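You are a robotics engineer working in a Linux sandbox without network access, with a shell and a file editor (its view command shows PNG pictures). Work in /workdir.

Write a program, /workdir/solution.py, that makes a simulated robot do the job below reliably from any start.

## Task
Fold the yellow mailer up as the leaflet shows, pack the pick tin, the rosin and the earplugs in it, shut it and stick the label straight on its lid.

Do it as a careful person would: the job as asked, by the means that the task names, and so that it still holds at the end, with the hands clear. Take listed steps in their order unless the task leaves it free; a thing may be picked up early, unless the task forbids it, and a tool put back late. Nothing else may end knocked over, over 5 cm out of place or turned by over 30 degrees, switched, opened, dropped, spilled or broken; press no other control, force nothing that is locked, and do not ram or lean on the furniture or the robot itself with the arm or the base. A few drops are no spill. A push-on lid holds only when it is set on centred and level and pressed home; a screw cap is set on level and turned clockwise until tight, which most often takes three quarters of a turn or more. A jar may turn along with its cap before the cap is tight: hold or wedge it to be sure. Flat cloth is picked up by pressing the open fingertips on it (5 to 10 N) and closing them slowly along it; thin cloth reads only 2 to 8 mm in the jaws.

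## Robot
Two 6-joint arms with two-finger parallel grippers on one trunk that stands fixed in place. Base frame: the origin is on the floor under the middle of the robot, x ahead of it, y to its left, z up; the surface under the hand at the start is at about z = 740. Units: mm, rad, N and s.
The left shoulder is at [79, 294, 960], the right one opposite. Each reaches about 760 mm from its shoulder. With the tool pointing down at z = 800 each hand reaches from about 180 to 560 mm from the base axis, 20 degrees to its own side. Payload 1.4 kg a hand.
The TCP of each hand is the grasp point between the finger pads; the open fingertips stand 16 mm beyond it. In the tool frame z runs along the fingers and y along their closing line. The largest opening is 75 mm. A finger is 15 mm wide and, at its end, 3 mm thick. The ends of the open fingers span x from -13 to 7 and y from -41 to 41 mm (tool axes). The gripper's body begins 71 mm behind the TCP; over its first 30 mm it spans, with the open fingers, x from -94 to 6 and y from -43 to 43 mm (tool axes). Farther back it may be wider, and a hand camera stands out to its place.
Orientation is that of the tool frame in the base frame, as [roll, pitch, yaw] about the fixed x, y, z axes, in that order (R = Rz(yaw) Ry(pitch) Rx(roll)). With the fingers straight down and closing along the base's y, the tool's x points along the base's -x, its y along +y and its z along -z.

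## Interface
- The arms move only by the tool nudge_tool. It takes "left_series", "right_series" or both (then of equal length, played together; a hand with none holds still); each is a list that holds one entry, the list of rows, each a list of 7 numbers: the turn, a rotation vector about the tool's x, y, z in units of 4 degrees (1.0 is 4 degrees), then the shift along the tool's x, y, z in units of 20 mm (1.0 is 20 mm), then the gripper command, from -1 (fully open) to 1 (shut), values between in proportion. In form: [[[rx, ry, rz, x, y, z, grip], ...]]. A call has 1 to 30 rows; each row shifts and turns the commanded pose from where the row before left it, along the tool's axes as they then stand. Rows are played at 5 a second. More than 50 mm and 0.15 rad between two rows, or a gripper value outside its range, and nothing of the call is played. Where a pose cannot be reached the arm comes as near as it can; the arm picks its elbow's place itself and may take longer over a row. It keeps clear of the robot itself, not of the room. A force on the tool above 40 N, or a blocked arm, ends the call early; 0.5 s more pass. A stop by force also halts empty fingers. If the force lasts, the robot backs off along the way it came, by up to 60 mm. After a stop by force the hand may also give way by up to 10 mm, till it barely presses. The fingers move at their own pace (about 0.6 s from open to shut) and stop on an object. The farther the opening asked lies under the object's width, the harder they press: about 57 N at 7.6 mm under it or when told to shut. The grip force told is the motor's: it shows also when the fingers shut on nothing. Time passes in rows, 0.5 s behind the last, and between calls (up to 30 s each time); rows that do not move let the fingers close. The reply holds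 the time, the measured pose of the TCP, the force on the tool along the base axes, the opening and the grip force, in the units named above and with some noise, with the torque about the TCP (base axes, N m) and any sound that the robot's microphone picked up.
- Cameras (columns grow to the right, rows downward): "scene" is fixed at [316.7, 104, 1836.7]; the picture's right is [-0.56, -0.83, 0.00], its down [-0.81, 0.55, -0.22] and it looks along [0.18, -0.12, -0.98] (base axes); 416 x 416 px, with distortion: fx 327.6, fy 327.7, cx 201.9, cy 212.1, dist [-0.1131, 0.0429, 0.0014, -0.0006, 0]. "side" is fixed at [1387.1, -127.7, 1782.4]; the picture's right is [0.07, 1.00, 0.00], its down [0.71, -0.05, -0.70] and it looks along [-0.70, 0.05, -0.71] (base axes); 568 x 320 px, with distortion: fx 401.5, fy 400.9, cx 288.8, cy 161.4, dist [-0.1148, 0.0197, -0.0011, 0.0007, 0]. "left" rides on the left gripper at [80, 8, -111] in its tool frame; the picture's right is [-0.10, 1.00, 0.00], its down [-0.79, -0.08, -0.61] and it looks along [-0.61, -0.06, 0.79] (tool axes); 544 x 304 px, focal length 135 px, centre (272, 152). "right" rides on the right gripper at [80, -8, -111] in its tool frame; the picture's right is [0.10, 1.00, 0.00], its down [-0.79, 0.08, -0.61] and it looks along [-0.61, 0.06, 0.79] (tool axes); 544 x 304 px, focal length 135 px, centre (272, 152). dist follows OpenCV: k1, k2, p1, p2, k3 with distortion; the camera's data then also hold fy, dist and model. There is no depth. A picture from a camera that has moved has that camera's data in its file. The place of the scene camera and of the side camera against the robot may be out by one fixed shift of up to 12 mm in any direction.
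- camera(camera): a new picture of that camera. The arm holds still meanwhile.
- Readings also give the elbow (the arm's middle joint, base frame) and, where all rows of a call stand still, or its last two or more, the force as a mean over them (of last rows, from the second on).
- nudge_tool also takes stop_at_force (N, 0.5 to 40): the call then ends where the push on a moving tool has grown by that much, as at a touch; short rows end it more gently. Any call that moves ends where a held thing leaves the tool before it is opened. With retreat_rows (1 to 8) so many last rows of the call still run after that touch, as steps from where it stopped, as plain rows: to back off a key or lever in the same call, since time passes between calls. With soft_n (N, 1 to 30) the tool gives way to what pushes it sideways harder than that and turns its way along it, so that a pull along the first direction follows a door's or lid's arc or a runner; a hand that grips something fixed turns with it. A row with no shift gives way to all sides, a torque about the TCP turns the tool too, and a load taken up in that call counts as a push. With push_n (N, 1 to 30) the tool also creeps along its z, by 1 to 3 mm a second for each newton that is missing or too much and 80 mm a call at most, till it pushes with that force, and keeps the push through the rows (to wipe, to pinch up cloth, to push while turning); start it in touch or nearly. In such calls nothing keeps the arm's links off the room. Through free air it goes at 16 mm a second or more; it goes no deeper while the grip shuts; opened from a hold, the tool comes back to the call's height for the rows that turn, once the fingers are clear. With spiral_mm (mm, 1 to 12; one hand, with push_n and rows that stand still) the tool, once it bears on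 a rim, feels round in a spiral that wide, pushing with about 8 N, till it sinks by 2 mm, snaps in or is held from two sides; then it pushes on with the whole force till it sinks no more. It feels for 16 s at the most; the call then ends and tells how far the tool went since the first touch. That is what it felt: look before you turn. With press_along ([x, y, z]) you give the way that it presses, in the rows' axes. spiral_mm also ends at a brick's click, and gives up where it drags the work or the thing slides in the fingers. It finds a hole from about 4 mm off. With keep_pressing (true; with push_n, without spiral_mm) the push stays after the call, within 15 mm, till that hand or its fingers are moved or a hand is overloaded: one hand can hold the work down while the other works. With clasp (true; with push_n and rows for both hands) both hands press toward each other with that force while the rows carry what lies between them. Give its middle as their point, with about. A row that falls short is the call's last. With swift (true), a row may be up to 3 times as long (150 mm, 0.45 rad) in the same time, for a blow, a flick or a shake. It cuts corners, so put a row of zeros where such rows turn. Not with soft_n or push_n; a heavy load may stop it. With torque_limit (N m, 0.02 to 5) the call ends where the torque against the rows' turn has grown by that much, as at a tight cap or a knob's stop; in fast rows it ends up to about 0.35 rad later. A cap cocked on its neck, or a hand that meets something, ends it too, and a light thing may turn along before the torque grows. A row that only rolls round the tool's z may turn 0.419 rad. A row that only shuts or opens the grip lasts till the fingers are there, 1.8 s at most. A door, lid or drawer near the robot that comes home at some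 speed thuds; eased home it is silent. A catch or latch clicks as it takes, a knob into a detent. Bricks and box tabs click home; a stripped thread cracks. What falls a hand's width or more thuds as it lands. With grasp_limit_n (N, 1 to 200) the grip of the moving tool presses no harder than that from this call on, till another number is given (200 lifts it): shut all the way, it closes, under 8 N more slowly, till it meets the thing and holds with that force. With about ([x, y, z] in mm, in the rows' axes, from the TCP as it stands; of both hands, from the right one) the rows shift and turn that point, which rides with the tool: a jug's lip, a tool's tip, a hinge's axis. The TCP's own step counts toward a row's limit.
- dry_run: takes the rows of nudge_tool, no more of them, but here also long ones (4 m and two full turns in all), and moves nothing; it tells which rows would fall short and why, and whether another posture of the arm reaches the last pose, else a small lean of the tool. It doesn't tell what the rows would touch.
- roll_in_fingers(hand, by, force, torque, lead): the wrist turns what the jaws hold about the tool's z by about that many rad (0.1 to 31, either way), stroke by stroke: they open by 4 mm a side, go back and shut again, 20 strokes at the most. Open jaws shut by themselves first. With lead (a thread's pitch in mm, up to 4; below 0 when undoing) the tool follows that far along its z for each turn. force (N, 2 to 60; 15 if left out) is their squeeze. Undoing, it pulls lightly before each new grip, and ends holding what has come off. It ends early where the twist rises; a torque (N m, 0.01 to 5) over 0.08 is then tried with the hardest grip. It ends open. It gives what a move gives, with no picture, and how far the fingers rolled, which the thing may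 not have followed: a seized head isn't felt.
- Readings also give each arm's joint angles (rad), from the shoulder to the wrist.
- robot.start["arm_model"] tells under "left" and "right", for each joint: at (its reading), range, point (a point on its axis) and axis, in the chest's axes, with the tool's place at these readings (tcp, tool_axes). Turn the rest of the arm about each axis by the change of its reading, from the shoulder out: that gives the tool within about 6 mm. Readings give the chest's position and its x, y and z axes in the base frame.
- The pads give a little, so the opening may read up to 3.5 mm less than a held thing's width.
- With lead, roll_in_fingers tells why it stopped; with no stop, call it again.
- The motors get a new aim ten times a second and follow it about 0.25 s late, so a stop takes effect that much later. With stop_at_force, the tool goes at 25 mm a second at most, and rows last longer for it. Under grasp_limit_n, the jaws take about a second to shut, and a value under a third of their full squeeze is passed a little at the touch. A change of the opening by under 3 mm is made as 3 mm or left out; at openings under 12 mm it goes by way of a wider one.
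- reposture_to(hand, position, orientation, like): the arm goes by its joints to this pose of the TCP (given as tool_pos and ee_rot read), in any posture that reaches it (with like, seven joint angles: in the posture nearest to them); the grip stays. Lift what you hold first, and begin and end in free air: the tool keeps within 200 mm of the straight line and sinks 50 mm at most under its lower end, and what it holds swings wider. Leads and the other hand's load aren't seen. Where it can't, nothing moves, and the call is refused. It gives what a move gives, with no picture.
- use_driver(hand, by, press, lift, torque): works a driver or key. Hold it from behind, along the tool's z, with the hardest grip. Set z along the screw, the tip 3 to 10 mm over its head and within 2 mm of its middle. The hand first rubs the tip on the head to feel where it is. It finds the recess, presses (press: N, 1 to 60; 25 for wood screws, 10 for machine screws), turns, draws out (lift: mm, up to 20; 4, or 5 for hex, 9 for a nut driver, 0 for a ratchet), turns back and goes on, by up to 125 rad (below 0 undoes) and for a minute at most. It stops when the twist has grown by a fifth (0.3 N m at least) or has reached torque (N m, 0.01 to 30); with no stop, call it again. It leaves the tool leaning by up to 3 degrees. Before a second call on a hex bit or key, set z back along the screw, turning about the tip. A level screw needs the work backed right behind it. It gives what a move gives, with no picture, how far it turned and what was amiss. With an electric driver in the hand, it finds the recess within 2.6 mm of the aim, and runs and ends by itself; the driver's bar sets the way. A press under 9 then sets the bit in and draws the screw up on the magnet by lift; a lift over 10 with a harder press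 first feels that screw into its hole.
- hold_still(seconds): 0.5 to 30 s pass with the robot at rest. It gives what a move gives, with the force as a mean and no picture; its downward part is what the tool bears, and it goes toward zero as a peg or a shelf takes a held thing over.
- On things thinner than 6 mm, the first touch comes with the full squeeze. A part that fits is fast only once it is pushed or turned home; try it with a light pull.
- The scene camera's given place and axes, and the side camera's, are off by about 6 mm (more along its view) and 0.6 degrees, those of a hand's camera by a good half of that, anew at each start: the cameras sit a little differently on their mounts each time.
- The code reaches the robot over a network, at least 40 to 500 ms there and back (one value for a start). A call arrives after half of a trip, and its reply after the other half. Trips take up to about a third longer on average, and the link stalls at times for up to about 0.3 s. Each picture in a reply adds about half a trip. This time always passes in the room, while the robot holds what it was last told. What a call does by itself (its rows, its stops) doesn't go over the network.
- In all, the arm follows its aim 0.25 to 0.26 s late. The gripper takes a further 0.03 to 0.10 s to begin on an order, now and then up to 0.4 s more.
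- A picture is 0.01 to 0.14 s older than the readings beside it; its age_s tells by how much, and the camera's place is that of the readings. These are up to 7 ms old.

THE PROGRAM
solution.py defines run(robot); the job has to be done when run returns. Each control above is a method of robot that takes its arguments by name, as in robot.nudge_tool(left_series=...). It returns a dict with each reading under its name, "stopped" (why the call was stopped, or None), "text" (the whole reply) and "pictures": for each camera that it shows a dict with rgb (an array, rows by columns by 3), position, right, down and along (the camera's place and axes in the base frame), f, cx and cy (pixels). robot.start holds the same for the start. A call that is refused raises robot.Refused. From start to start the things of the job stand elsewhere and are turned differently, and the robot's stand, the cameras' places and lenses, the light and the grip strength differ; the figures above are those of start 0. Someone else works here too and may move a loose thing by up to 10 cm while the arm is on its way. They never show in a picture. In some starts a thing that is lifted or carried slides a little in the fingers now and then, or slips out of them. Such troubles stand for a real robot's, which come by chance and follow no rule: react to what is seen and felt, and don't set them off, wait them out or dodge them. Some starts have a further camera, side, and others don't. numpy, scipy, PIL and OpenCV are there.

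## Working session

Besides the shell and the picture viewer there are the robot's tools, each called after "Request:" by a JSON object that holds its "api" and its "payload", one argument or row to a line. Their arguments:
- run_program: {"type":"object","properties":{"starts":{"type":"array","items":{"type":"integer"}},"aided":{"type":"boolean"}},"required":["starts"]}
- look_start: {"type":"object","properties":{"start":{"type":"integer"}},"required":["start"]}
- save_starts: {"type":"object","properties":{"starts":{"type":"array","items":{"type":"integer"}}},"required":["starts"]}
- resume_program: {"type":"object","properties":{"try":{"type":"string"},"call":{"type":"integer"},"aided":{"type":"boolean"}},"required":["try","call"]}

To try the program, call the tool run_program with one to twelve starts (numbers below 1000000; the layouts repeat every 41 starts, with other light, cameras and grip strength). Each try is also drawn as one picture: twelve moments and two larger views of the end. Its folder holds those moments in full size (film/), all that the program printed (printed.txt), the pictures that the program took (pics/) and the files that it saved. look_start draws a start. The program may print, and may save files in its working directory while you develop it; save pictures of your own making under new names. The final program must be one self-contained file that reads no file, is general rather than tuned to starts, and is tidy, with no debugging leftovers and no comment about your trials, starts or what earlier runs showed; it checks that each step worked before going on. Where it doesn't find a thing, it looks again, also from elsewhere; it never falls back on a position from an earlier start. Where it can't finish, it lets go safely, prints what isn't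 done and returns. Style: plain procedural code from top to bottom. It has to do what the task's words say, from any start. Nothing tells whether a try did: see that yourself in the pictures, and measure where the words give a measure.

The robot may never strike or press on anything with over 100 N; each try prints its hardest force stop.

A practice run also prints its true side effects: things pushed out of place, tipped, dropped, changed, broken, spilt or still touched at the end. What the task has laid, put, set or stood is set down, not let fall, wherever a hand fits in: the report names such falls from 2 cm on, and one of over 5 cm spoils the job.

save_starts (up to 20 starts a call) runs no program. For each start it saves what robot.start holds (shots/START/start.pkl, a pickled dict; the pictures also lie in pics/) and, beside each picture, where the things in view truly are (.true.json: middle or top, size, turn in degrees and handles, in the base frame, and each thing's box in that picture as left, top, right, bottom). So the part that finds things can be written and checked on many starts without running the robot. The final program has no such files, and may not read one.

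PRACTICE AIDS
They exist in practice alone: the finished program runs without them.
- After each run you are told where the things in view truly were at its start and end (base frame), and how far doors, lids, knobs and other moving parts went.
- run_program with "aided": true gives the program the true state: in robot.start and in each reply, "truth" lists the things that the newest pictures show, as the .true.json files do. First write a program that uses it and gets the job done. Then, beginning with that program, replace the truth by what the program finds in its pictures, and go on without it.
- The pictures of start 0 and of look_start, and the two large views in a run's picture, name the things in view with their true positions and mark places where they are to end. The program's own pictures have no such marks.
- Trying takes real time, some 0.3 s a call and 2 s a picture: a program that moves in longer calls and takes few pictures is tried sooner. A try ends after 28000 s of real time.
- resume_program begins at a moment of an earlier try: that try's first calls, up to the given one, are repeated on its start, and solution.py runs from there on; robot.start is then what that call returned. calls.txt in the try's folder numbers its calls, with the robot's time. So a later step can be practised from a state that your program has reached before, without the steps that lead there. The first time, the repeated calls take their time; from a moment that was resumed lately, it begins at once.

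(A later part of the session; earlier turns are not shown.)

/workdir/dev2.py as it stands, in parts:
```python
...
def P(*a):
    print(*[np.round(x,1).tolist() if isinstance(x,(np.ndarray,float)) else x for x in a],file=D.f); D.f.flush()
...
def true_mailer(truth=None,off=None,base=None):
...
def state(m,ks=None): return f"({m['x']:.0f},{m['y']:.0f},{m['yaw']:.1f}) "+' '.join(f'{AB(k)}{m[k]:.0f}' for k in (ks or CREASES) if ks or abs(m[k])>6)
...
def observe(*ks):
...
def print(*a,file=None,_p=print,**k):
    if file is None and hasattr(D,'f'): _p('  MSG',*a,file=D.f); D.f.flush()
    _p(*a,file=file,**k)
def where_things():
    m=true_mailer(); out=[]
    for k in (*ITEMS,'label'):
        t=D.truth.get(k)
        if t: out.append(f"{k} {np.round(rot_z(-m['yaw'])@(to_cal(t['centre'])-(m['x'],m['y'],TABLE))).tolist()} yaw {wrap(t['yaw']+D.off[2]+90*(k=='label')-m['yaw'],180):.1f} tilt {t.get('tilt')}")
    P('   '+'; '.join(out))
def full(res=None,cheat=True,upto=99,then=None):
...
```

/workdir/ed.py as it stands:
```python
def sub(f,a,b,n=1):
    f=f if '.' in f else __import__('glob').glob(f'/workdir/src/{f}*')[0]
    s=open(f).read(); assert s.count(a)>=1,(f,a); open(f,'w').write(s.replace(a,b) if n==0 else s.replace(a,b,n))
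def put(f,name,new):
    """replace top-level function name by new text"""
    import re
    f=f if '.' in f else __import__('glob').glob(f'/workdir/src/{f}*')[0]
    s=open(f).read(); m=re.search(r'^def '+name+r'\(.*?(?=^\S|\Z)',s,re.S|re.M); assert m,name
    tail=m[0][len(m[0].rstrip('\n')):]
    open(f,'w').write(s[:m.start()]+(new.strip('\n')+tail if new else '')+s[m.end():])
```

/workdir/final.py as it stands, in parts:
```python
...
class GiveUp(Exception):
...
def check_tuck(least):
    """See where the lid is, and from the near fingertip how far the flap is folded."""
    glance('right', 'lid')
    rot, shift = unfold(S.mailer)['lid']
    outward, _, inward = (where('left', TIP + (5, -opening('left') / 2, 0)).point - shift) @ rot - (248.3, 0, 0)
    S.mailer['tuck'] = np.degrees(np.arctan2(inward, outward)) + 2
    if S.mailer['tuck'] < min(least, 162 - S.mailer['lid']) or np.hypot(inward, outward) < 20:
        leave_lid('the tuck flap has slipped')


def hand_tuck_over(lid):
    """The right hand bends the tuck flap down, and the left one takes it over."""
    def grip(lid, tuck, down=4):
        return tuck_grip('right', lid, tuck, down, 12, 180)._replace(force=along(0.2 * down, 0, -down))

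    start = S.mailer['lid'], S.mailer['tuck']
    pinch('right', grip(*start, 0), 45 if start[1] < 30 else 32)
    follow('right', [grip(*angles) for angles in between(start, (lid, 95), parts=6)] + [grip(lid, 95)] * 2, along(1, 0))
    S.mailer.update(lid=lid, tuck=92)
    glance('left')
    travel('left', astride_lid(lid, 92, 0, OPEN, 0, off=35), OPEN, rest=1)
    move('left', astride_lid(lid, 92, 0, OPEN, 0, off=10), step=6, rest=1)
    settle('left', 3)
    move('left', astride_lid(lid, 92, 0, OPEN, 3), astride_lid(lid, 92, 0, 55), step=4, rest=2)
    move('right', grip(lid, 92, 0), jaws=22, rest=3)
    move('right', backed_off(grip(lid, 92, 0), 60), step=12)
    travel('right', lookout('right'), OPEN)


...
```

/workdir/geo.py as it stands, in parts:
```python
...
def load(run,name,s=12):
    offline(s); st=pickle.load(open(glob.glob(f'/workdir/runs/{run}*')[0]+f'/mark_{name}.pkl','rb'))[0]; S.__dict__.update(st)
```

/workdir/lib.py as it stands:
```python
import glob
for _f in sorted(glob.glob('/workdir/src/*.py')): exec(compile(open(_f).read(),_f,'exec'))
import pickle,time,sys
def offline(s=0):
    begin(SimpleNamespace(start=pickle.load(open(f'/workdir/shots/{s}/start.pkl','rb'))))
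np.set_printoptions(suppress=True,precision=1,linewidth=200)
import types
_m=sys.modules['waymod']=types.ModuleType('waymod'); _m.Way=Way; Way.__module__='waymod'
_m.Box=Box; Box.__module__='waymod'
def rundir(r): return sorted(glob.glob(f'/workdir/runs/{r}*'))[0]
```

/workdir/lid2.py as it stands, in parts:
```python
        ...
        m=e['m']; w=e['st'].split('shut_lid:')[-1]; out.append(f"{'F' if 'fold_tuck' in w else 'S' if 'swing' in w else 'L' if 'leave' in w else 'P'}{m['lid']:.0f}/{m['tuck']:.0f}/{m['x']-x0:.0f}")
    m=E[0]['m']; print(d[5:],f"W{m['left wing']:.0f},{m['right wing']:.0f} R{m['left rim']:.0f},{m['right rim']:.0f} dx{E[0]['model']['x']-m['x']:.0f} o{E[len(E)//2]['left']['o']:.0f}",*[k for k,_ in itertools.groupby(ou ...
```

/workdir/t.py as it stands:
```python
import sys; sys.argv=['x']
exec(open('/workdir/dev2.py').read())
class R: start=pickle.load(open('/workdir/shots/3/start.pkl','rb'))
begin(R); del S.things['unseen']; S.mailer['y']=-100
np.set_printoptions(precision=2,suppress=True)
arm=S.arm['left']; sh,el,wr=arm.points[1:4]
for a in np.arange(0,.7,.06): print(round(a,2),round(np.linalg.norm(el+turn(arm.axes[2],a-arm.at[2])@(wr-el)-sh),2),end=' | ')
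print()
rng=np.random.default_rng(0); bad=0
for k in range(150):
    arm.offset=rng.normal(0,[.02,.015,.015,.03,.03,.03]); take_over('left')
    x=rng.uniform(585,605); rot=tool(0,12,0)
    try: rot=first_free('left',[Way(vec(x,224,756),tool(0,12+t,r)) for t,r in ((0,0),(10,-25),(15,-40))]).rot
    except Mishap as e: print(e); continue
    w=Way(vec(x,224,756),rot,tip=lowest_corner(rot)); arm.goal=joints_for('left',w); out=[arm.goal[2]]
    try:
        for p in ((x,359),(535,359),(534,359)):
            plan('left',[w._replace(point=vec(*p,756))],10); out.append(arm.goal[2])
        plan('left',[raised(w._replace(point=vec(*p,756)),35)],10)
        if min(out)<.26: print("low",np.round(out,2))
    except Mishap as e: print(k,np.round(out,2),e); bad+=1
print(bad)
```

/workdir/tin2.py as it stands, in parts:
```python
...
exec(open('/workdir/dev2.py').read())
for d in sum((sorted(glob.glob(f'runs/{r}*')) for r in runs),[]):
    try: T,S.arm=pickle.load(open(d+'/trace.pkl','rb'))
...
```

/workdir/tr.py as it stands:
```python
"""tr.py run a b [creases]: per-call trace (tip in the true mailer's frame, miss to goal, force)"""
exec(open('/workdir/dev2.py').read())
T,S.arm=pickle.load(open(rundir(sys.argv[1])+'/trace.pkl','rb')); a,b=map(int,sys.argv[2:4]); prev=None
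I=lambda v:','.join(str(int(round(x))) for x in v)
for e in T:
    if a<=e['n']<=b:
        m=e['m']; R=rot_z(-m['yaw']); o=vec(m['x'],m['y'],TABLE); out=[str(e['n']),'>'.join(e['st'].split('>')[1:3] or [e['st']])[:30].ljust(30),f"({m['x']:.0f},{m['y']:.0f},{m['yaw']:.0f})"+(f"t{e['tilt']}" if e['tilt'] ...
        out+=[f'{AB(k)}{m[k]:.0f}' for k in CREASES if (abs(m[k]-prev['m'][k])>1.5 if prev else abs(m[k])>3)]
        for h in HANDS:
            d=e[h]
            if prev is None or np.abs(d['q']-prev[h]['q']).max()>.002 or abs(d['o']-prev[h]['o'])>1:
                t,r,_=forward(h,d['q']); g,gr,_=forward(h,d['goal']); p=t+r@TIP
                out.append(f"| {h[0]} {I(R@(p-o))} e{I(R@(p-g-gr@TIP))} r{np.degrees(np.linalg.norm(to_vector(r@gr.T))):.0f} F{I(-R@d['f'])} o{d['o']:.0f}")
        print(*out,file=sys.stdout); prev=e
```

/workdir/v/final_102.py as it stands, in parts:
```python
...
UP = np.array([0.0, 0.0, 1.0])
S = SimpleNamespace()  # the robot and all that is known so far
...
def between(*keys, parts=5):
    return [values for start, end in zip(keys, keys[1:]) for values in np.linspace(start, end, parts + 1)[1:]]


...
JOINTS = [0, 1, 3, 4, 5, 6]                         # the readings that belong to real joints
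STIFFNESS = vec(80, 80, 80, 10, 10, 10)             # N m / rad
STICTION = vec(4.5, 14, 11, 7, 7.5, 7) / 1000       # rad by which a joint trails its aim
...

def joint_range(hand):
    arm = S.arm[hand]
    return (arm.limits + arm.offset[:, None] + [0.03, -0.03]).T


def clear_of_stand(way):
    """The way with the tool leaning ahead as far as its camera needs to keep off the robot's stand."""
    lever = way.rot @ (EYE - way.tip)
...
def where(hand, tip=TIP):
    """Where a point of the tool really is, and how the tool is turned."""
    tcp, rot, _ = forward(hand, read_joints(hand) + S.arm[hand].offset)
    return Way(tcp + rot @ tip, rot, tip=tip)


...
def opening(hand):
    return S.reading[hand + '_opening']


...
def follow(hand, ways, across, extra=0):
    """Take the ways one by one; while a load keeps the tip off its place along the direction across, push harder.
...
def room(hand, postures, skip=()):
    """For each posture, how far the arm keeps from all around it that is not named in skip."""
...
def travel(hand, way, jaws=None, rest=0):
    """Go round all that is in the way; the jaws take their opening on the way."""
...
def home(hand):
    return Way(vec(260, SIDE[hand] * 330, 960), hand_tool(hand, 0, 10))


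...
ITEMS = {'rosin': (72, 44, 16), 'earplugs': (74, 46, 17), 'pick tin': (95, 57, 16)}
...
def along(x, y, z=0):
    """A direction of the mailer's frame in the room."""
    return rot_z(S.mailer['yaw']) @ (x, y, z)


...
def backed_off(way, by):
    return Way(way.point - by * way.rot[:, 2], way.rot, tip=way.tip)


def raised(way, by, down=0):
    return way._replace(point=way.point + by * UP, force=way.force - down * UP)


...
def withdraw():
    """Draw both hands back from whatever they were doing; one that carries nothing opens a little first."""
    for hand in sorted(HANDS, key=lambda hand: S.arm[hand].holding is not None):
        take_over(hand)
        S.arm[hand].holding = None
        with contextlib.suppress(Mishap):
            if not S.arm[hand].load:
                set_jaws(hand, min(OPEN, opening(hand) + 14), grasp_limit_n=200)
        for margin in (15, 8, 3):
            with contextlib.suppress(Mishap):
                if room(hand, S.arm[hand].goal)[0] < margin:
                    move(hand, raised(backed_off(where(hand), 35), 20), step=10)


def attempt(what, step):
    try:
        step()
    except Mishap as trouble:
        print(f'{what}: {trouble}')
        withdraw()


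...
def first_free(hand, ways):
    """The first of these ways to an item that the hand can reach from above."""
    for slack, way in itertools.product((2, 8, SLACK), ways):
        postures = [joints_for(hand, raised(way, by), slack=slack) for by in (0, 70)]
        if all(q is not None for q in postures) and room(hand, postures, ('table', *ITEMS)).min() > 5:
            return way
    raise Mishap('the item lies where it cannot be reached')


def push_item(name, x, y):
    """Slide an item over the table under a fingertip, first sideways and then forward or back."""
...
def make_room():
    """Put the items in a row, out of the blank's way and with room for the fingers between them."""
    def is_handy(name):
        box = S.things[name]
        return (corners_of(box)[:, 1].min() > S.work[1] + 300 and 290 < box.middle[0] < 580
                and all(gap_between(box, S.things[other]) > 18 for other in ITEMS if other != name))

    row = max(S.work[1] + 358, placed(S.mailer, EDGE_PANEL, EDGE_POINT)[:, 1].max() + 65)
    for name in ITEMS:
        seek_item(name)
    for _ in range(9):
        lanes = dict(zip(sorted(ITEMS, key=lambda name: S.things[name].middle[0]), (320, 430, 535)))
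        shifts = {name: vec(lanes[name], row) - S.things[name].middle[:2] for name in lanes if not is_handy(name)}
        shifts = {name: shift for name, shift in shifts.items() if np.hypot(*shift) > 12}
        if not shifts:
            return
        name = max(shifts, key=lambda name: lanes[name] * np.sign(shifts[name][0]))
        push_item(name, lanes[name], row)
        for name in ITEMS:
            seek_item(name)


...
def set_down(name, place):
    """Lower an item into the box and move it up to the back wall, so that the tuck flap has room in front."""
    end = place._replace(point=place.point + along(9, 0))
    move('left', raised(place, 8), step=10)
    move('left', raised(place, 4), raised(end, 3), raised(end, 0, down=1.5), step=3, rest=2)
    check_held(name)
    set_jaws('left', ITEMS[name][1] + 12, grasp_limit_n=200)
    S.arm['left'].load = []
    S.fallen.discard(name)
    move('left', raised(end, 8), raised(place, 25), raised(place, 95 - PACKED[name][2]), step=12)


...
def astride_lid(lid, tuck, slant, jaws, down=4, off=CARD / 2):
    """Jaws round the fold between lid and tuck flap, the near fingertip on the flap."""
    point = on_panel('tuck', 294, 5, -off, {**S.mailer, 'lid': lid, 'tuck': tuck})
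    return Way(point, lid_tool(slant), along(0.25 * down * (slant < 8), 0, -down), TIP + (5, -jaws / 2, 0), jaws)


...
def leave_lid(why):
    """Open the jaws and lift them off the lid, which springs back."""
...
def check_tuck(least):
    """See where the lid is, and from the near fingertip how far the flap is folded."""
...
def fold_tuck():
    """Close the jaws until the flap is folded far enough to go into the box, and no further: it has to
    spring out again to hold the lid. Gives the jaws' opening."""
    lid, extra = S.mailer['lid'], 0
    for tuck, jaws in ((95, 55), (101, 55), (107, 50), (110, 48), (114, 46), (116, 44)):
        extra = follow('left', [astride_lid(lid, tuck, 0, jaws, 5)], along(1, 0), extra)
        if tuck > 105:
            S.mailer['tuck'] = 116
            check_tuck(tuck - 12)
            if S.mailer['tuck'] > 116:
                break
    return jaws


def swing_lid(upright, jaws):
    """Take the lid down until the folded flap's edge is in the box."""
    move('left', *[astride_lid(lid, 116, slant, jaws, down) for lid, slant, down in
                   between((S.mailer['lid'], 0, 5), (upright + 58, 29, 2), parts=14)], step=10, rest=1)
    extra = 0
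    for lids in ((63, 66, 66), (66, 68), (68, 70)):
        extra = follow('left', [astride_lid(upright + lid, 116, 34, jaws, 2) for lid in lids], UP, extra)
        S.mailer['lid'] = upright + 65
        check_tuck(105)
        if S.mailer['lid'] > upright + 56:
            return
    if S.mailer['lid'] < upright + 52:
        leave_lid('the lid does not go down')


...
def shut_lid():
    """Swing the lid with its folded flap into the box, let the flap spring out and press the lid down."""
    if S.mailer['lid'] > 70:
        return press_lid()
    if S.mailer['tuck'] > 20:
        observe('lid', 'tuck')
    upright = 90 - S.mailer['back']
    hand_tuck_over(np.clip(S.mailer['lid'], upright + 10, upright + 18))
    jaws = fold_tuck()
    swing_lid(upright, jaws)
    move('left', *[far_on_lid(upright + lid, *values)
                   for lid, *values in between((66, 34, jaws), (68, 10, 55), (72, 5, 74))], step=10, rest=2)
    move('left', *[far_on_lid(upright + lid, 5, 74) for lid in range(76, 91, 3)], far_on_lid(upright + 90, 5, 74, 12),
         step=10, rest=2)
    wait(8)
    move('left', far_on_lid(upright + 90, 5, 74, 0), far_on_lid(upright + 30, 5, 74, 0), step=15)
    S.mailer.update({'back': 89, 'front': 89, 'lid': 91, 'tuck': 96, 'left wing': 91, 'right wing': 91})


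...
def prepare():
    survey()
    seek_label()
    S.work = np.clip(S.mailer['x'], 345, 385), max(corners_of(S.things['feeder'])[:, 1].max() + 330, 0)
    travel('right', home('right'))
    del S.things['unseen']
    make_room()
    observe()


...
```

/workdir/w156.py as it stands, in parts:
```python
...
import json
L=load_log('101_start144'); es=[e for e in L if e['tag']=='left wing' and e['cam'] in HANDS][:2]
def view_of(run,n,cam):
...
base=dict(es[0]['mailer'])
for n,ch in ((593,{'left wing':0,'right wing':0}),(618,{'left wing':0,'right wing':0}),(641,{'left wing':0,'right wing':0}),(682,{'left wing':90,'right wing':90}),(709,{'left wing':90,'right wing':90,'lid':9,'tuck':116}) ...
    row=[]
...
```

```bash
cd /workdir; cat > e.py <<'E'
exec(open('/workdir/ed.py').read())
put('10','joint_range','''
def joint_range(hand):
    arm = S.arm[hand]
    low, high = (arm.limits + arm.offset[:, None] + [0.03, -0.03]).T
    low[ELBOW] = max(low[ELBOW], STRAIGHT)
    return low, high
''')
sub('10',"STIFFNESS = ","ELBOW, STRAIGHT = 2, 0.3                            # the elbow's joint, and its angle just short of a straight arm\nSTIFFNESS = ")
sub('50',"""        if all(q is not None for q in postures) and room(hand, postures, ('table', *ITEMS)).min() > 5:
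            return way""","""        if any(q is None or slack == 2 and q[ELBOW] < STRAIGHT + 0.2 for q in postures):
            continue
        if room(hand, postures, ('table', *ITEMS)).min() > 5:
            return way""")
sub('50',"        push_item(name, lanes[name], row)\n","        attempt(f'moving the {name} aside', lambda: push_item(name, lanes[name], row))\n")
sub('90',"    travel('right', home('right'))\n","    attempt('drawing back', lambda: travel('right', home('right')))\n")
sub('40',"""        for margin in (15, 8, 3):
            with contextlib.suppress(Mishap):
                if room(hand, S.arm[hand].goal)[0] < margin:
                    move(hand, raised(backed_off(where(hand), 35), 20), step=10)""","""        for margin, back in ((15, 35), (8, 35), (3, 35), (0, 0)):
            with contextlib.suppress(Mishap):
                if room(hand, S.arm[hand].goal)[0] < margin:
                    move(hand, raised(backed_off(where(hand), back), 20), step=10)""")
sub('50',"""    \"\"\"Lower an item into the box and move it up to the back wall, so that the tuck flap has room in front.\"\"\"
    end = place._replace(point=place.point + along(9, 0))""","""    \"\"\"Lower an item into the box and move it toward the back wall, so that the tuck flap has room in front.
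    The long tin has to come right up to the wall, even if it has slid in the fingers.\"\"\"
    end = place._replace(point=place.point + along(17 if name == 'pick tin' else 9, 0))""")
sub('60',"""    spring out again to hold the lid. Gives the jaws' opening.\"\"\"""","""    spring out again to hold the lid. Gives the flap's angle and the jaws' opening that were last aimed at.\"\"\"""")
sub('60',"    return jaws\n","    return tuck, jaws\n")
put('60','swing_lid','''
def swing_lid(upright, tuck, jaws):
    """Take the lid down until the folded flap's edge is in the box."""
    move('left', *[astride_lid(lid, tuck, slant, jaws, down) for lid, tuck, slant, down in
                   between((S.mailer['lid'], tuck, 0, 5), (upright + 58, 116, 29, 3.7), parts=14)], step=10, rest=1)
    extra = 0
    for lids in ((63, 66, 66), (66, 68), (68, 70)):
        extra = follow('left', [astride_lid(upright + lid, 116, 34, jaws, 3.3) for lid in lids], UP, extra)
        S.mailer['lid'] = upright + 65
        check_tuck(105)
        if S.mailer['lid'] > upright + 56:
            return
    if S.mailer['lid'] < upright + 52:
        leave_lid('the lid does not go down')
''')
sub('60',"""    jaws = fold_tuck()
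    swing_lid(upright, jaws)""","""    tuck, jaws = fold_tuck()
    swing_lid(upright, tuck, jaws)""")
E
python e.py; python t.py; cat > solution.py <<'E'
exec(open('/workdir/dev2.py').read())
_glance=glance
def glance(hand,*ch):
    _glance(hand,*ch)
    if hand=='right': S.mailer['x']+=DX
    m=true_mailer(); P('   glance',hand,state(S.mailer,['lid']),'true',state(m,['lid','tuck']))
_move=move
def move(hand,*ways,**k):
    if len(ways)==14:
        for i in (0,4,7,10): _move(hand,*ways[i:{0:4,4:7,7:10,10:14}[i]],**{**k,'rest':int(i==10)})
    else: _move(hand,*ways,**k)
DX=0
def then():
    attempt('lid',shut_lid); observe('lid'); where_things()
run=full(cheat=False,res=[('101_start148',650)],then=then)
E
```

```text
0.0 512.5 | 0.06 514.12 | 0.12 515.28 | 0.18 515.98 | 0.24 516.21 | 0.3 515.98 | 0.36 515.29 | 0.42 514.13 | 0.48 512.51 | 0.54 510.43 | 0.6 507.89 | 0.66 504.89 | 
0
```

Request:
{"api": "resume_program", "payload": {
  "try": "101_start148",
  "call": 650,
  "aided": true
}}

```text
start 148: the program ran to its end; ended at 1369 s after 51 calls; force stops 1, the hardest at 40 N; side effects: none; picture: runs/103_start148/film.png
truly, at the start (base frame, mm): yellow mailer middle [334.0, 12.0, 741.0], turned -72.0 degrees; pick tin middle [254.0, 331.0, 748.0], turned -79.0 degrees; yellow mailer inside top [337.0, 14.0, 743.0], turned -72.0 degrees; rosin middle [505.0, 393.0, 748.0], turned 156.0 degrees; earplugs middle [370.0, 334.0, 748.0], turned -104.0 degrees; label middle [342.0, -406.0, 815.0], turned -87.0 degrees; yellow mailer front wall middle [243.0, -18.0, 741.0], turned to 0.0 degrees (shut 90.0, open 0.0); yellow mailer right front ear middle [284.0, -138.0, 741.0], turned to -0.0 degrees (shut 90.0, open 0.0); yellow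 mailer right outer wall middle [378.0, -121.0, 741.0], turned to -0.0 degrees (shut 90.0, open 0.0); yellow mailer right wall top middle [391.0, -159.0, 741.0], turned to 0.0 degrees (shut 90.0, open 0.0); yellow mailer left front ear middle [204.0, 102.0, 741.0], turned to -0.0 degrees (shut 90.0, open 0.0); yellow mailer back wall middle [425.0, 43.0, 741.0], turned to -0.0 degrees (shut 90.0, open 0.0); yellow mailer right back ear middle [463.0, -78.0, 741.0], turned to 0.0 degrees (shut 90.0, open 0.0); yellow mailer left inner wall middle [264.0, 222.0, 741.0], turned to 0.0 degrees (shut 90.0, open 0.0); yellow mailer left outer wall middle [289.0, 146.0, 741.0], turned to -0.0 degrees (shut 90.0, open 0.0); yellow mailer right inner wall middle [403.0, -197.0, 741.0], turned to 0.0 degrees (shut 90.0, open 0.0)
truly, at the end (base frame, mm): yellow mailer middle [394.0, 23.0, 741.0], turned -90.0 degrees; pick tin middle [404.0, -3.0, 751.0], turned 1.0 degrees; yellow mailer inside top [398.0, 23.0, 743.0], turned -90.0 degrees; rosin middle [405.0, 62.0, 751.0], turned -179.0 degrees; earplugs middle [401.0, 2.0, 768.0], turned -180.0 degrees; label middle [342.0, -406.0, 815.0], turned -87.0 degrees; yellow mailer right wall top middle [395.0, -77.0, 816.0], turned to 90.1 degrees (shut 90.0, open 0.0); yellow mailer left wall top middle [393.0, 123.0, 816.0], turned to 85.6 degrees (shut 90.0, open 0.0); yellow mailer right outer wall middle [395.0, -80.0, 779.0], turned to 89.6 degrees (shut 90.0, open 0.0); yellow mailer right lid wing middle [397.0, -69.0, 786.0], turned to 89.2 degrees (shut 90.0, open 0.0); yellow mailer left outer wall middle [393.0, 127.0, 779.0], turned to 89.6 degrees (shut 90.0, open 0.0); yellow mailer right inner wall middle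 [395.0, -73.0, 779.0], turned to 89.3 degrees (shut 90.0, open 0.0); yellow mailer right back ear middle [427.0, -77.0, 777.0], turned to 89.5 degrees (shut 90.0, open 0.0); yellow mailer left lid wing middle [395.0, 114.0, 786.0], turned to 92.1 degrees (shut 90.0, open 0.0); yellow mailer left inner wall middle [393.0, 119.0, 780.0], turned to 93.8 degrees (shut 90.0, open 0.0); yellow mailer right front ear middle [362.0, -77.0, 777.0], turned to 89.5 degrees (shut 90.0, open 0.0)
truly, parts that move: yellow mailer front wall turns from 90 (shut) to 0 (open) degrees: 0 at the start, 0 to 140.7 on the way, 89.3 at the end; yellow mailer right front ear turns from 90 (shut) to 0 (open) degrees: -0 at the start, -23.5 to 141.5 on the way, 89.5 at the end; yellow mailer right outer wall turns from 90 (shut) to 0 (open) degrees: -0 at the start, -0.9 to 90.4 on the way, 89.6 at the end; yellow mailer right wall top turns from 90 (shut) to 0 (open) degrees: 0 at the start, -2.7 to 91.3 on the way, 90.1 at the end; yellow mailer left front ear turns from 90 (shut) to 0 (open) degrees: -0 at the start, -1.2 to 144.8 on the way, 89.5 at the end; yellow mailer back wall turns from 90 (shut) to 0 (open) degrees: -0 at the start, -0.2 to 141.5 on the way, 91 at the end; yellow mailer right back ear turns from 90 (shut) to 0 (open) degrees: 0 at the start, -1.2 to 154.8 on the way, 89.5 at the end; yellow mailer left inner wall turns from 90 (shut) to 0 (open) degrees: 0 at the start, 0 to 127.1 on the way, 93.8 at the end
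```

```bash
cd /workdir; cat runs/103_start148/out.txt | cut -c1-200; python tr.py 103 672 700 | cut -c1-150
```

```text
resumed 101_start148 650
   glance left (395,8,2.1) lid9 true (393,8,2.9) lid12 tuck93
   glance right (402,11,1.4) lid9 true (393,11,1.9) lid7 tuck121
   glance right (402,13,1.5) lid0 true (393,11,1.9) lid6 tuck126
   glance right (399,11,0.4) lid39 true (389,11,0.9) lid42 tuck138
   glance right (400,11,-0.8) lid47 true (390,11,-0.1) lid44 tuck138
   glance right (399,13,-2.1) lid79 true (390,12,-1.1) lid76 tuck127
   T (388,15,-2.1) front89 back91 lid91 tuck88 LFE90 LBE90 LW92 LO90 LR86 LI94 RFE90 RBE90 RW89 RO90 RR90 RI89  | 0.8 x+7 lid-6 tuck+8 RFE-7
   rosin [11.0, 39.0, 11.0] yaw 1.0 tilt 0; earplugs [7.0, -21.0, 28.0] yaw 0.0 tilt 0; pick tin [10.0, -26.0, 11.0] yaw 1.0 tilt 0; label [-52.0, -429.0, 75.0] yaw 3.0 tilt 0
end call 701 t 1369 real 1560 cpu 8
672 shut_lid:127>fold_tuck:89      (392,11,2) front90 back90 lid6 tuck107 LFE90 LBE90 LW92 LO90 LR86 LI94 RFE90 RBE90 RW80 RO90 RR84 RI96 | l 24,4,176
673 shut_lid:127>fold_tuck:89      (392,11,2) tuck115 | l 24,4,166 e-1,6,-12 r2 F0,-1,-4 o55 | r -4,-218,162 e0,0,2 r0 F0,1,0 o75
674 shut_lid:127>fold_tuck:89      (393,11,2) tuck121 | l 25,4,163 e1,5,-10 r2 F0,0,-3 o50
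676 shut_lid:127>fold_tuck:89      (393,11,2) tuck126 | l 29,5,161 e-1,4,-10 r1 F3,1,-2 o47
678 shut_lid:128>swing_lid:100     (394,13,2) lid9 | l 19,6,160 e1,5,-5 r1 F-3,0,-3 o48
679 shut_lid:128>swing_lid:100     (394,13,2) lid18 | l 8,5,151 e6,4,1 r2 F-2,0,-4 o47
680 shut_lid:128>swing_lid:100     (394,13,2) lid20 tuck133 | l 7,3,146 e17,3,14 r4 F-3,-1,-5 o48
681 shut_lid:128>swing_lid:100     (389,11,2) lid22 tuck147 RR91 | l 15,0,136 e29,-4,30 r8 F-2,-2,-9 o48 | r -1,-217,162 e1,1,2 r0 F0,0,1 o75
682 shut_lid:128>swing_lid:104     (389,11,2) lid39 tuck138 RW88 | l -5,0,113 e12,-3,15 r4 F-2,1,-5 o48
683 shut_lid:128>swing_lid:104     (389,11,1) lid41 | l -5,1,110 e12,-2,17 r5 F3,-2,-10 o48
684 shut_lid:128>swing_lid:104     (389,11,1) | l -5,1,110 e12,-2,17 r5 F4,-1,-11 o48
686 shut_lid:128>swing_lid:104     (389,11,1) | l -6,1,109 e14,-1,16 r5 F1,0,-8 o48
687 shut_lid:128>swing_lid:104     (390,11,-0) lid44 | l -7,0,107 e14,-2,17 r6 F4,-1,-12 o48
689 shut_lid:128>swing_lid:104     (390,12,-1) lid67 tuck130 | l -18,2,88 e1,1,-1 r1 F0,2,-4 o48
690 shut_lid:128>swing_lid:104     (390,12,-1) lid76 tuck127 | l -21,3,81 e-2,2,-5 r1 F-1,2,-5 o48 | r 10,-217,163 e1,1,3 r1 F0,0,2 o75
692 shut_lid:129                   (388,15,-2) lid67 tuck105 | l -27,3,98 e8,2,-1 r2 F0,0,-2 o74 | r 16,-220,163 e1,1,3 r1 F0,0,1 o75
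694 shut_lid:132                   (388,15,-2) lid91 tuck88 | l -39,2,73 e0,1,-4 r0 F0,0,-13 o74 | r 15,-220,163 e0,1,3 r1 F-1,0,1 o75
695 shut_lid:134                   (388,15,-2) | l -38,2,74 e0,1,-4 r0 F0,0,-13 o74 | r 16,-220,164 e1,1,4 r1 F0,0,1 o75
696 shut_lid:135                   (388,15,-2) | l -1,2,138 e1,2,0 r0 F1,0,2 o74 | r 16,-220,164 e1,1,4 r1 F-1,0,1 o75
697 attempt:82><lambda             (388,15,-2) RI89 | l 5,216,161 e1,2,1 r0 F-1,0,1 o74
698 attempt:82><lambda             (388,15,-2) | r 17,-217,160 e-2,-1,0 r0 F2,2,1 o75
```

```bash
cd /workdir; cat > lid4.py <<'E'
import sys; runs=sys.argv[1:]; sys.argv=['x']
exec(open('/workdir/dev2.py').read())
for d in sum((sorted(glob.glob(f'runs/{r}*')) for r in runs),[]):
    try: T,S.arm=pickle.load(open(d+'/trace.pkl','rb'))
    except Exception: continue
    I=[i for i,e in enumerate(T) if 'fold_tuck' in e['st']]
    if not I: continue
    i=I[0]; J=[e for e in T if 'swing_lid' in e['st']]
    print(d[5:].replace('start',''),'RW',[round(e['m']['right wing']) for e in T[i-16:i+2]][::1],'LW',round(T[i]['m']['left wing']),'lid/tuck',[f"{e['m']['lid']:.0f}/{e['m']['tuck']:.0f}" for e in T[i-4:i-1]],'S',round(J[0]['m']['lid']),'RR',round(T[i]['m']['right rim']),round(J[-1]['m']['right rim']))
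E
python lid4.py 103 101 095 094; python tr.py 103 660 672 | cut -c1-220; python mont.py 103 0:9
```

```text
103_148 RW [94, 94, 94, 94, 94, 94, 94, 94, 94, 94, 94, 94, 94, 96, 80, 80, 80, 80] LW 92 lid/tuck ['12/94', '6/97', '7/97'] S 9 RR 84 90
101_128 RW [92, 92, 92, 92, 92, 92, 92, 92, 92, 92, 92, 92, 92, 97, 92, 92, 92, 92] LW 89 lid/tuck ['12/92', '10/93', '10/93'] S 45 RR 82 82
101_133 RW [93, 93, 93, 93, 93, 93, 93, 93, 93, 93, 93, 93, 93, 104, 93, 93, 93, 93] LW 93 lid/tuck ['13/92', '12/91', '12/91'] S 44 RR 86 86
101_142 RW [92, 92, 92, 92, 92, 92, 92, 92, 92, 92, 92, 92, 92, 95, 92, 92, 92, 92] LW 90 lid/tuck ['14/91', '10/92', '10/92'] S 49 RR 82 82
101_144 RW [94, 94, 94, 94, 94, 94, 94, 94, 94, 94, 94, 94, 94, 103, 89, 89, 89, 89] LW 87 lid/tuck ['13/94', '10/96', '10/96'] S 50 RR 93 93
101_145 RW [89, 89, 89, 89, 89, 89, 89, 89, 89, 89, 89, 89, 89, 89, 89, 89, 89, 89] LW 90 lid/tuck ['10/95', '10/94', '10/94'] S 43 RR 82 82
101_148 RW [94, 94, 94, 94, 94, 94, 94, 94, 94, 94, 94, 94, 94, 96, 94, 94, 94, 94] LW 92 lid/tuck ['12/93', '6/97', '6/97'] S 40 RR 84 84
101_158 RW [92, 92, 92, 92, 92, 92, 92, 92, 92, 92, 92, 92, 92, 95, 92, 92, 92, 92] LW 87 lid/tuck ['12/94', '9/94', '9/94'] S 47 RR 89 89
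101_160 RW [92, 92, 92, 92, 92, 92, 92, 92, 92, 92, 92, 92, 92, 96, 92, 92, 92, 92] LW 88 lid/tuck ['9/95', '8/97', '8/97'] S 50 RR 81 81
095_43 RW [90, 90, 90, 90, 90, 90, 90, 90, 90, 90, 90, 90, 90, 93, 90, 90, 90, 90] LW 91 lid/tuck ['11/94', '8/96', '8/97'] S 41 RR 88 88
095_46 RW [90, 90, 90, 90, 90, 90, 90, 90, 90, 90, 90, 90, 90, 94, 90, 90, 90, 90] LW 95 lid/tuck ['8/98', '6/99', '6/99'] S 62 RR 80 80
095_48 RW [94, 94, 94, 94, 94, 94, 94, 94, 94, 94, 94, 94, 94, 101, 94, 94, 94, 94] LW 86 lid/tuck ['12/94', '8/95', '8/96'] S 40 RR 88 88
095_52 RW [93, 93, 93, 93, 93, 93, 93, 93, 93, 93, 93, 93, 93, 98, 93, 93, 93, 93] LW 88 lid/tuck ['12/93', '10/94', '10/94'] S 47 RR 94 94
095_53 RW [89, 89, 89, 89, 89, 89, 89, 89, 89, 89, 89, 89, 89, 93, 89, 89, 89, 89] LW 86 lid/tuck ['12/93', '11/92', '11/92'] S 46 RR 93 93
095_55 RW [90, 90, 90, 90, 90, 90, 90, 90, 90, 90, 90, 90, 90, 95, 90, 90, 90, 90] LW 88 lid/tuck ['11/93', '12/92', '12/92'] S 46 RR 94 94
095_58 RW [91, 91, 91, 91, 91, 91, 91, 91, 91, 91, 91, 91, 91, 91, 91, 91, 91, 91] LW 89 lid/tuck ['9/97', '9/96', '9/96'] S 46 RR 82 82
095_68 RW [91, 91, 91, 91, 91, 91, 91, 91, 91, 91, 91, 91, 91, 91, 91, 91, 91, 91] LW 91 lid/tuck ['10/95', '6/97', '6/97'] S 49 RR 83 83
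095_85 RW [90, 90, 90, 90, 90, 90, 90, 90, 90, 90, 90, 90, 90, 91, 90, 90, 90, 90] LW 90 lid/tuck ['10/94', '9/97', '9/97'] S 46 RR 81 81
095_97 RW [91, 91, 91, 91, 91, 91, 91, 91, 91, 91, 91, 91, 91, 94, 91, 91, 91, 91] LW 88 lid/tuck ['11/94', '7/96', '7/96'] S 45 RR 82 82
094_39 RW [92, 92, 92, 92, 92, 92, 92, 92, 92, 92, 92, 92, 92, 100, 92, 92, 92, 92] LW 90 lid/tuck ['14/91', '10/96', '10/96'] S 47 RR 94 94
094_41 RW [88, 88, 88, 88, 88, 88, 88, 88, 88, 88, 88, 88, 88, 88, 88, 88, 88, 88] LW 89 lid/tuck ['9/96', '8/96', '8/96'] S 44 RR 85 85
094_42 RW [89, 89, 89, 89, 89, 89, 89, 89, 89, 89, 89, 89, 89, 96, 89, 89, 89, 89] LW 88 lid/tuck ['15/88', '11/91', '11/91'] S 50 RR 81 81
094_44 RW [89, 89, 89, 89, 89, 89, 89, 89, 89, 89, 89, 89, 89, 89, 89, 89, 89, 89] LW 90 lid/tuck ['11/93', '10/95', '10/95'] S 46 RR 88 88
094_45 RW [89, 89, 89, 89, 89, 89, 89, 89, 89, 89, 89, 89, 89, 91, 89, 89, 89, 89] LW 89 lid/tuck ['9/96', '10/95', '10/96'] S 46 RR 81 81
094_47 RW [93, 93, 93, 93, 93, 93, 93, 93, 93, 93, 93, 93, 93, 101, 93, 93, 93, 93] LW 90 lid/tuck ['14/90', '9/93', '9/93'] S 49 RR 80 80
094_49 RW [94, 94, 94, 94, 94, 94, 94, 94, 94, 94, 94, 94, 94, 98, 94, 94, 94, 94] LW 85 lid/tuck ['12/93', '8/94', '8/94'] S 41 RR 84 84
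094_50 RW [89, 89, 89, 89, 89, 89, 89, 89, 89, 89, 89, 89, 89, 97, 89, 89, 89, 89] LW 93 lid/tuck ['11/92', '18/84', '18/84'] S 52 RR 84 84
094_54 RW [93, 93, 93, 93, 93, 93, 93, 93, 93, 93, 93, 93, 93, 97, 93, 93, 93, 93] LW 91 lid/tuck ['10/94', '7/97', '7/98'] S 46 RR 82 82
094_56 RW [92, 92, 92, 92, 92, 92, 92, 92, 92, 92, 92, 92, 92, 97, 92, 92, 92, 92] LW 89 lid/tuck ['12/93', '7/96', '7/96'] S 48 RR 84 84
094_57 RW [90, 90, 90, 90, 90, 90, 90, 90, 90, 90, 90, 90, 90, 89, 89, 89, 89, 89] LW 92 lid/tuck ['10/96', '8/96', '8/97'] S 47 RR 94 94
094_66 RW [92, 92, 92, 92, 92, 92, 92, 92, 92, 92, 92, 92, 92, 97, 85, 85, 85, 85] LW 92 lid/tuck ['13/92', '5/101', '6/101'] S 34 RR 85 85
660 shut_lid:126>hand_tuck_over:71 (390,10,1) front89 back90 lid9 tuck78 LFE90 LBE90 LW92 LO90 LR86 LI94 RFE90 RBE90 RW94 RO90 RR84 RI96 | l 4,217,160 e-2,0,0 r0 F-2,1,-1 o75 | r -8,-63,193 e-1,-1,1 r0 F1,2,-5 o2
661 shut_lid:126>hand_tuck_over:71 (393,8,3)t2z3 lid12 tuck93 | r -15,-60,181 e-2,1,4 r1 F1,0,-6 o3
662 shut_lid:126>hand_tuck_over:71 (393,8,3)t2z3 | r -16,-60,181 e-2,1,4 r1 F2,-1,-6 o3
663 shut_lid:126>hand_tuck_over:71 (393,8,3)t2z3 | r -15,-60,181 e-2,1,4 r1 F1,0,-6 o3
665 shut_lid:126>hand_tuck_over:74 (393,8,3)t2z3 | l 26,2,217 e0,1,-1 r0 F2,-1,1 o75
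666 shut_lid:126>hand_tuck_over:75 (393,8,3)t2z4 | l 31,2,191 e0,1,-2 r0 F1,2,-1 o75 | r -15,-60,181 e-2,1,4 r1 F1,1,-7 o3
667 shut_lid:126>hand_tuck_over:77 (393,8,3)t2z3 | l 24,0,187 e1,-1,3 r1 F-2,1,-4 o55 | r -15,-60,180 e-1,1,3 r1 F1,1,-4 o3
669 shut_lid:126>hand_tuck_over:79 (392,11,2) lid6 tuck97 | l 26,-1,186 e2,1,1 r1 F-1,1,-4 o55 | r -7,-65,185 e-2,0,6 r3 F3,0,-3 o21
670 shut_lid:126>hand_tuck_over:80 (392,11,2) RW80 | l 26,0,186 e3,1,1 r1 F-1,0,-3 o55 | r -18,-123,176 e-1,1,-1 r0 F-2,0,1 o22
671 shut_lid:126>hand_tuck_over:81 (392,11,2) | l 26,0,186 e2,1,1 r1 F-1,1,-3 o55 | r -4,-218,161 e0,0,1 r0 F2,1,2 o75
672 shut_lid:127>fold_tuck:89      (392,11,2) tuck107 | l 24,4,176 e1,5,-7 r1 F1,0,-3 o55 | r -5,-218,161 e-1,0,1 r0 F0,0,1 o75
```

View /workdir/v/m.png

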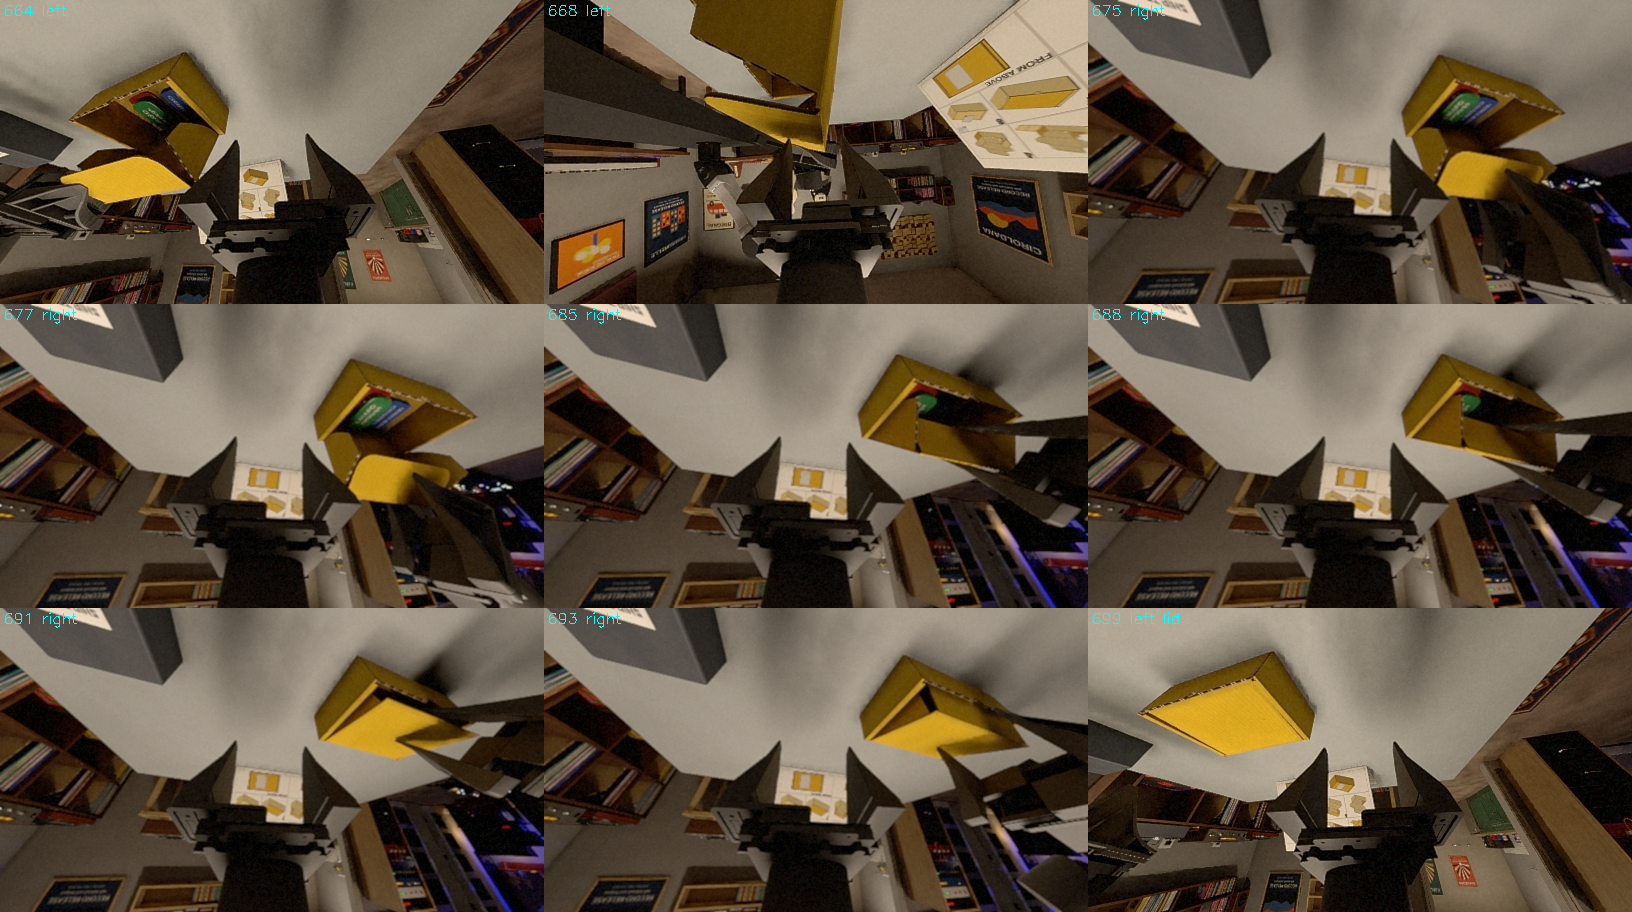

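```bash
cd /workdir; cat > e.py <<'E'
exec(open('/workdir/ed.py').read())
sub('60',"""    move('right', grip(lid, 92, 0), jaws=22, rest=3)
    move('right', backed_off(grip(lid, 92, 0), 60), step=12)
""","""    move('right', grip(lid, 92, 0), jaws=18, rest=3)
    clear_of_wing = grip(lid, 92, 0)._replace(point=grip(lid, 92, 0).point + along(-20, 0, -4))
    move('right', clear_of_wing, backed_off(clear_of_wing, 60), step=10)
""")
sub('60',"""    \"\"\"See where the lid is, and from the near fingertip how far the flap is folded.\"\"\"
    glance('right', 'lid')
""","""    \"\"\"See where the lid is, and from the near fingertip how far the flap is folded.
    The two hands' cameras differ by some millimetres, so only more than that counts as a shift of the box.\"\"\"
    before = S.mailer['x']
    glance('right', 'lid')
    S.mailer['x'] -= np.clip(S.mailer['x'] - before, -8, 8)
""")
E
python e.py; cat > solution.py <<'E'
exec(open('/workdir/dev2.py').read())
_glance=glance
def glance(hand,*ch):
    _glance(hand,*ch)
    S.mailer['x']+=DX[hand]
    m=true_mailer(); P('   glance',hand,state(S.mailer,['lid']),'true',state(m,['lid','tuck']))
_check=check_tuck
def check_tuck(least):
    try: _check(least)
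    finally: P('      ->',state(S.mailer,['lid','tuck']))
_move=move
def move(hand,*ways,**k):
    if len(ways)==14:
        for i in (0,4,7,10): _move(hand,*ways[i:{0:4,4:7,7:10,10:14}[i]],**{**k,'rest':int(i==10)})
    else: _move(hand,*ways,**k)
DX=dict(left=0,right=0)
def then():
    attempt('lid',shut_lid); observe('lid'); where_things()
run=full(cheat=False,res=[('101_start148',650)],then=then)
E
```

```text
(no output)
```

Request:
{"api": "resume_program", "payload": {
  "try": "101_start148",
  "call": 650,
  "aided": true
}}

```text
start 148: the program ran to its end; ended at 1366 s after 46 calls; force stops 0; side effects: none; picture: runs/104_start148/film.png
truly, at the start (base frame, mm): yellow mailer middle [334.0, 12.0, 741.0], turned -72.0 degrees; pick tin middle [254.0, 331.0, 748.0], turned -79.0 degrees; yellow mailer inside top [337.0, 14.0, 743.0], turned -72.0 degrees; rosin middle [505.0, 393.0, 748.0], turned 156.0 degrees; earplugs middle [370.0, 334.0, 748.0], turned -104.0 degrees; label middle [342.0, -406.0, 815.0], turned -87.0 degrees; yellow mailer front wall middle [243.0, -18.0, 741.0], turned to 0.0 degrees (shut 90.0, open 0.0); yellow mailer right front ear middle [284.0, -138.0, 741.0], turned to -0.0 degrees (shut 90.0, open 0.0); yellow mailer right outer wall middle [378.0, -121.0, 741.0], turned to -0.0 degrees (shut 90.0, open 0.0); yellow mailer right wall top middle [391.0, -159.0, 741.0], turned to 0.0 degrees (shut 90.0, open 0.0); yellow mailer left front ear middle [204.0, 102.0, 741.0], turned to -0.0 degrees (shut 90.0, open 0.0); yellow mailer back wall middle [425.0, 43.0, 741.0], turned to -0.0 degrees (shut 90.0, open 0.0); yellow mailer right back ear middle [463.0, -78.0, 741.0], turned to 0.0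 degrees (shut 90.0, open 0.0); yellow mailer left inner wall middle [264.0, 222.0, 741.0], turned to 0.0 degrees (shut 90.0, open 0.0); yellow mailer left outer wall middle [289.0, 146.0, 741.0], turned to -0.0 degrees (shut 90.0, open 0.0); yellow mailer right inner wall middle [403.0, -197.0, 741.0], turned to 0.0 degrees (shut 90.0, open 0.0)
truly, at the end (base frame, mm): yellow mailer middle [398.0, 19.0, 741.0], turned -85.0 degrees; rosin middle [404.0, 57.0, 751.0], turned -176.0 degrees; earplugs middle [404.0, -1.0, 768.0], turned -177.0 degrees; label middle [342.0, -406.0, 815.0], turned -87.0 degrees; yellow mailer right wall top middle [406.0, -81.0, 816.0], turned to 83.8 degrees (shut 90.0, open 0.0); yellow mailer left wall top middle [390.0, 119.0, 816.0], turned to 85.7 degrees (shut 90.0, open 0.0); yellow mailer right outer wall middle [406.0, -84.0, 779.0], turned to 89.7 degrees (shut 90.0, open 0.0); yellow mailer left outer wall middle [390.0, 122.0, 779.0], turned to 89.6 degrees (shut 90.0, open 0.0); yellow mailer right inner wall middle [405.0, -77.0, 780.0], turned to 95.6 degrees (shut 90.0, open 0.0); yellow mailer left lid wing middle [392.0, 110.0, 786.0], turned to 92.1 degrees (shut 90.0, open 0.0); yellow mailer left inner wall middle [390.0, 115.0, 780.0], turned to 93.7 degrees (shut 90.0, open 0.0); yellow mailer lid middle [398.0, 19.0, 813.0], turned to 91.3 degrees (shut 90.0, open 0.0); label feeder middle [380.0, -404.0, 777.0], turned -87.0 degrees; yellow mailer tuck flap middle [341.0, 15.0, 777.0], turned to 88.4 degrees (shut 90.0, open 0.0); yellow mailer front wall middle [338.0, 15.0, 778.0], turned to 89.3 degrees (shut 90.0, open 0.0); yellow mailer back wall middle [456.0, 24.0, 779.0], turned to 91.0 degrees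 (shut 90.0, open 0.0)
truly, parts that move: yellow mailer front wall turns from 90 (shut) to 0 (open) degrees: 0 at the start, 0 to 89.5 on the way, 89.3 at the end; yellow mailer right front ear turns from 90 (shut) to 0 (open) degrees: -0 at the start, -0 to -0 on the way, -0 at the end; yellow mailer right outer wall turns from 90 (shut) to 0 (open) degrees: -0 at the start, -0 to 89.7 on the way, 89.7 at the end; yellow mailer right wall top turns from 90 (shut) to 0 (open) degrees: 0 at the start, 0 to 83.9 on the way, 83.8 at the end; yellow mailer left front ear turns from 90 (shut) to 0 (open) degrees: -0 at the start, -0 to -0 on the way, -0 at the end; yellow mailer back wall turns from 90 (shut) to 0 (open) degrees: -0 at the start, -0 to 91 on the way, 91 at the end; yellow mailer right back ear turns from 90 (shut) to 0 (open) degrees: 0 at the start, 0 to 0 on the way, 0 at the end; yellow mailer left inner wall turns from 90 (shut) to 0 (open) degrees: 0 at the start, 0 to 93.7 on the way, 93.7 at the end
```

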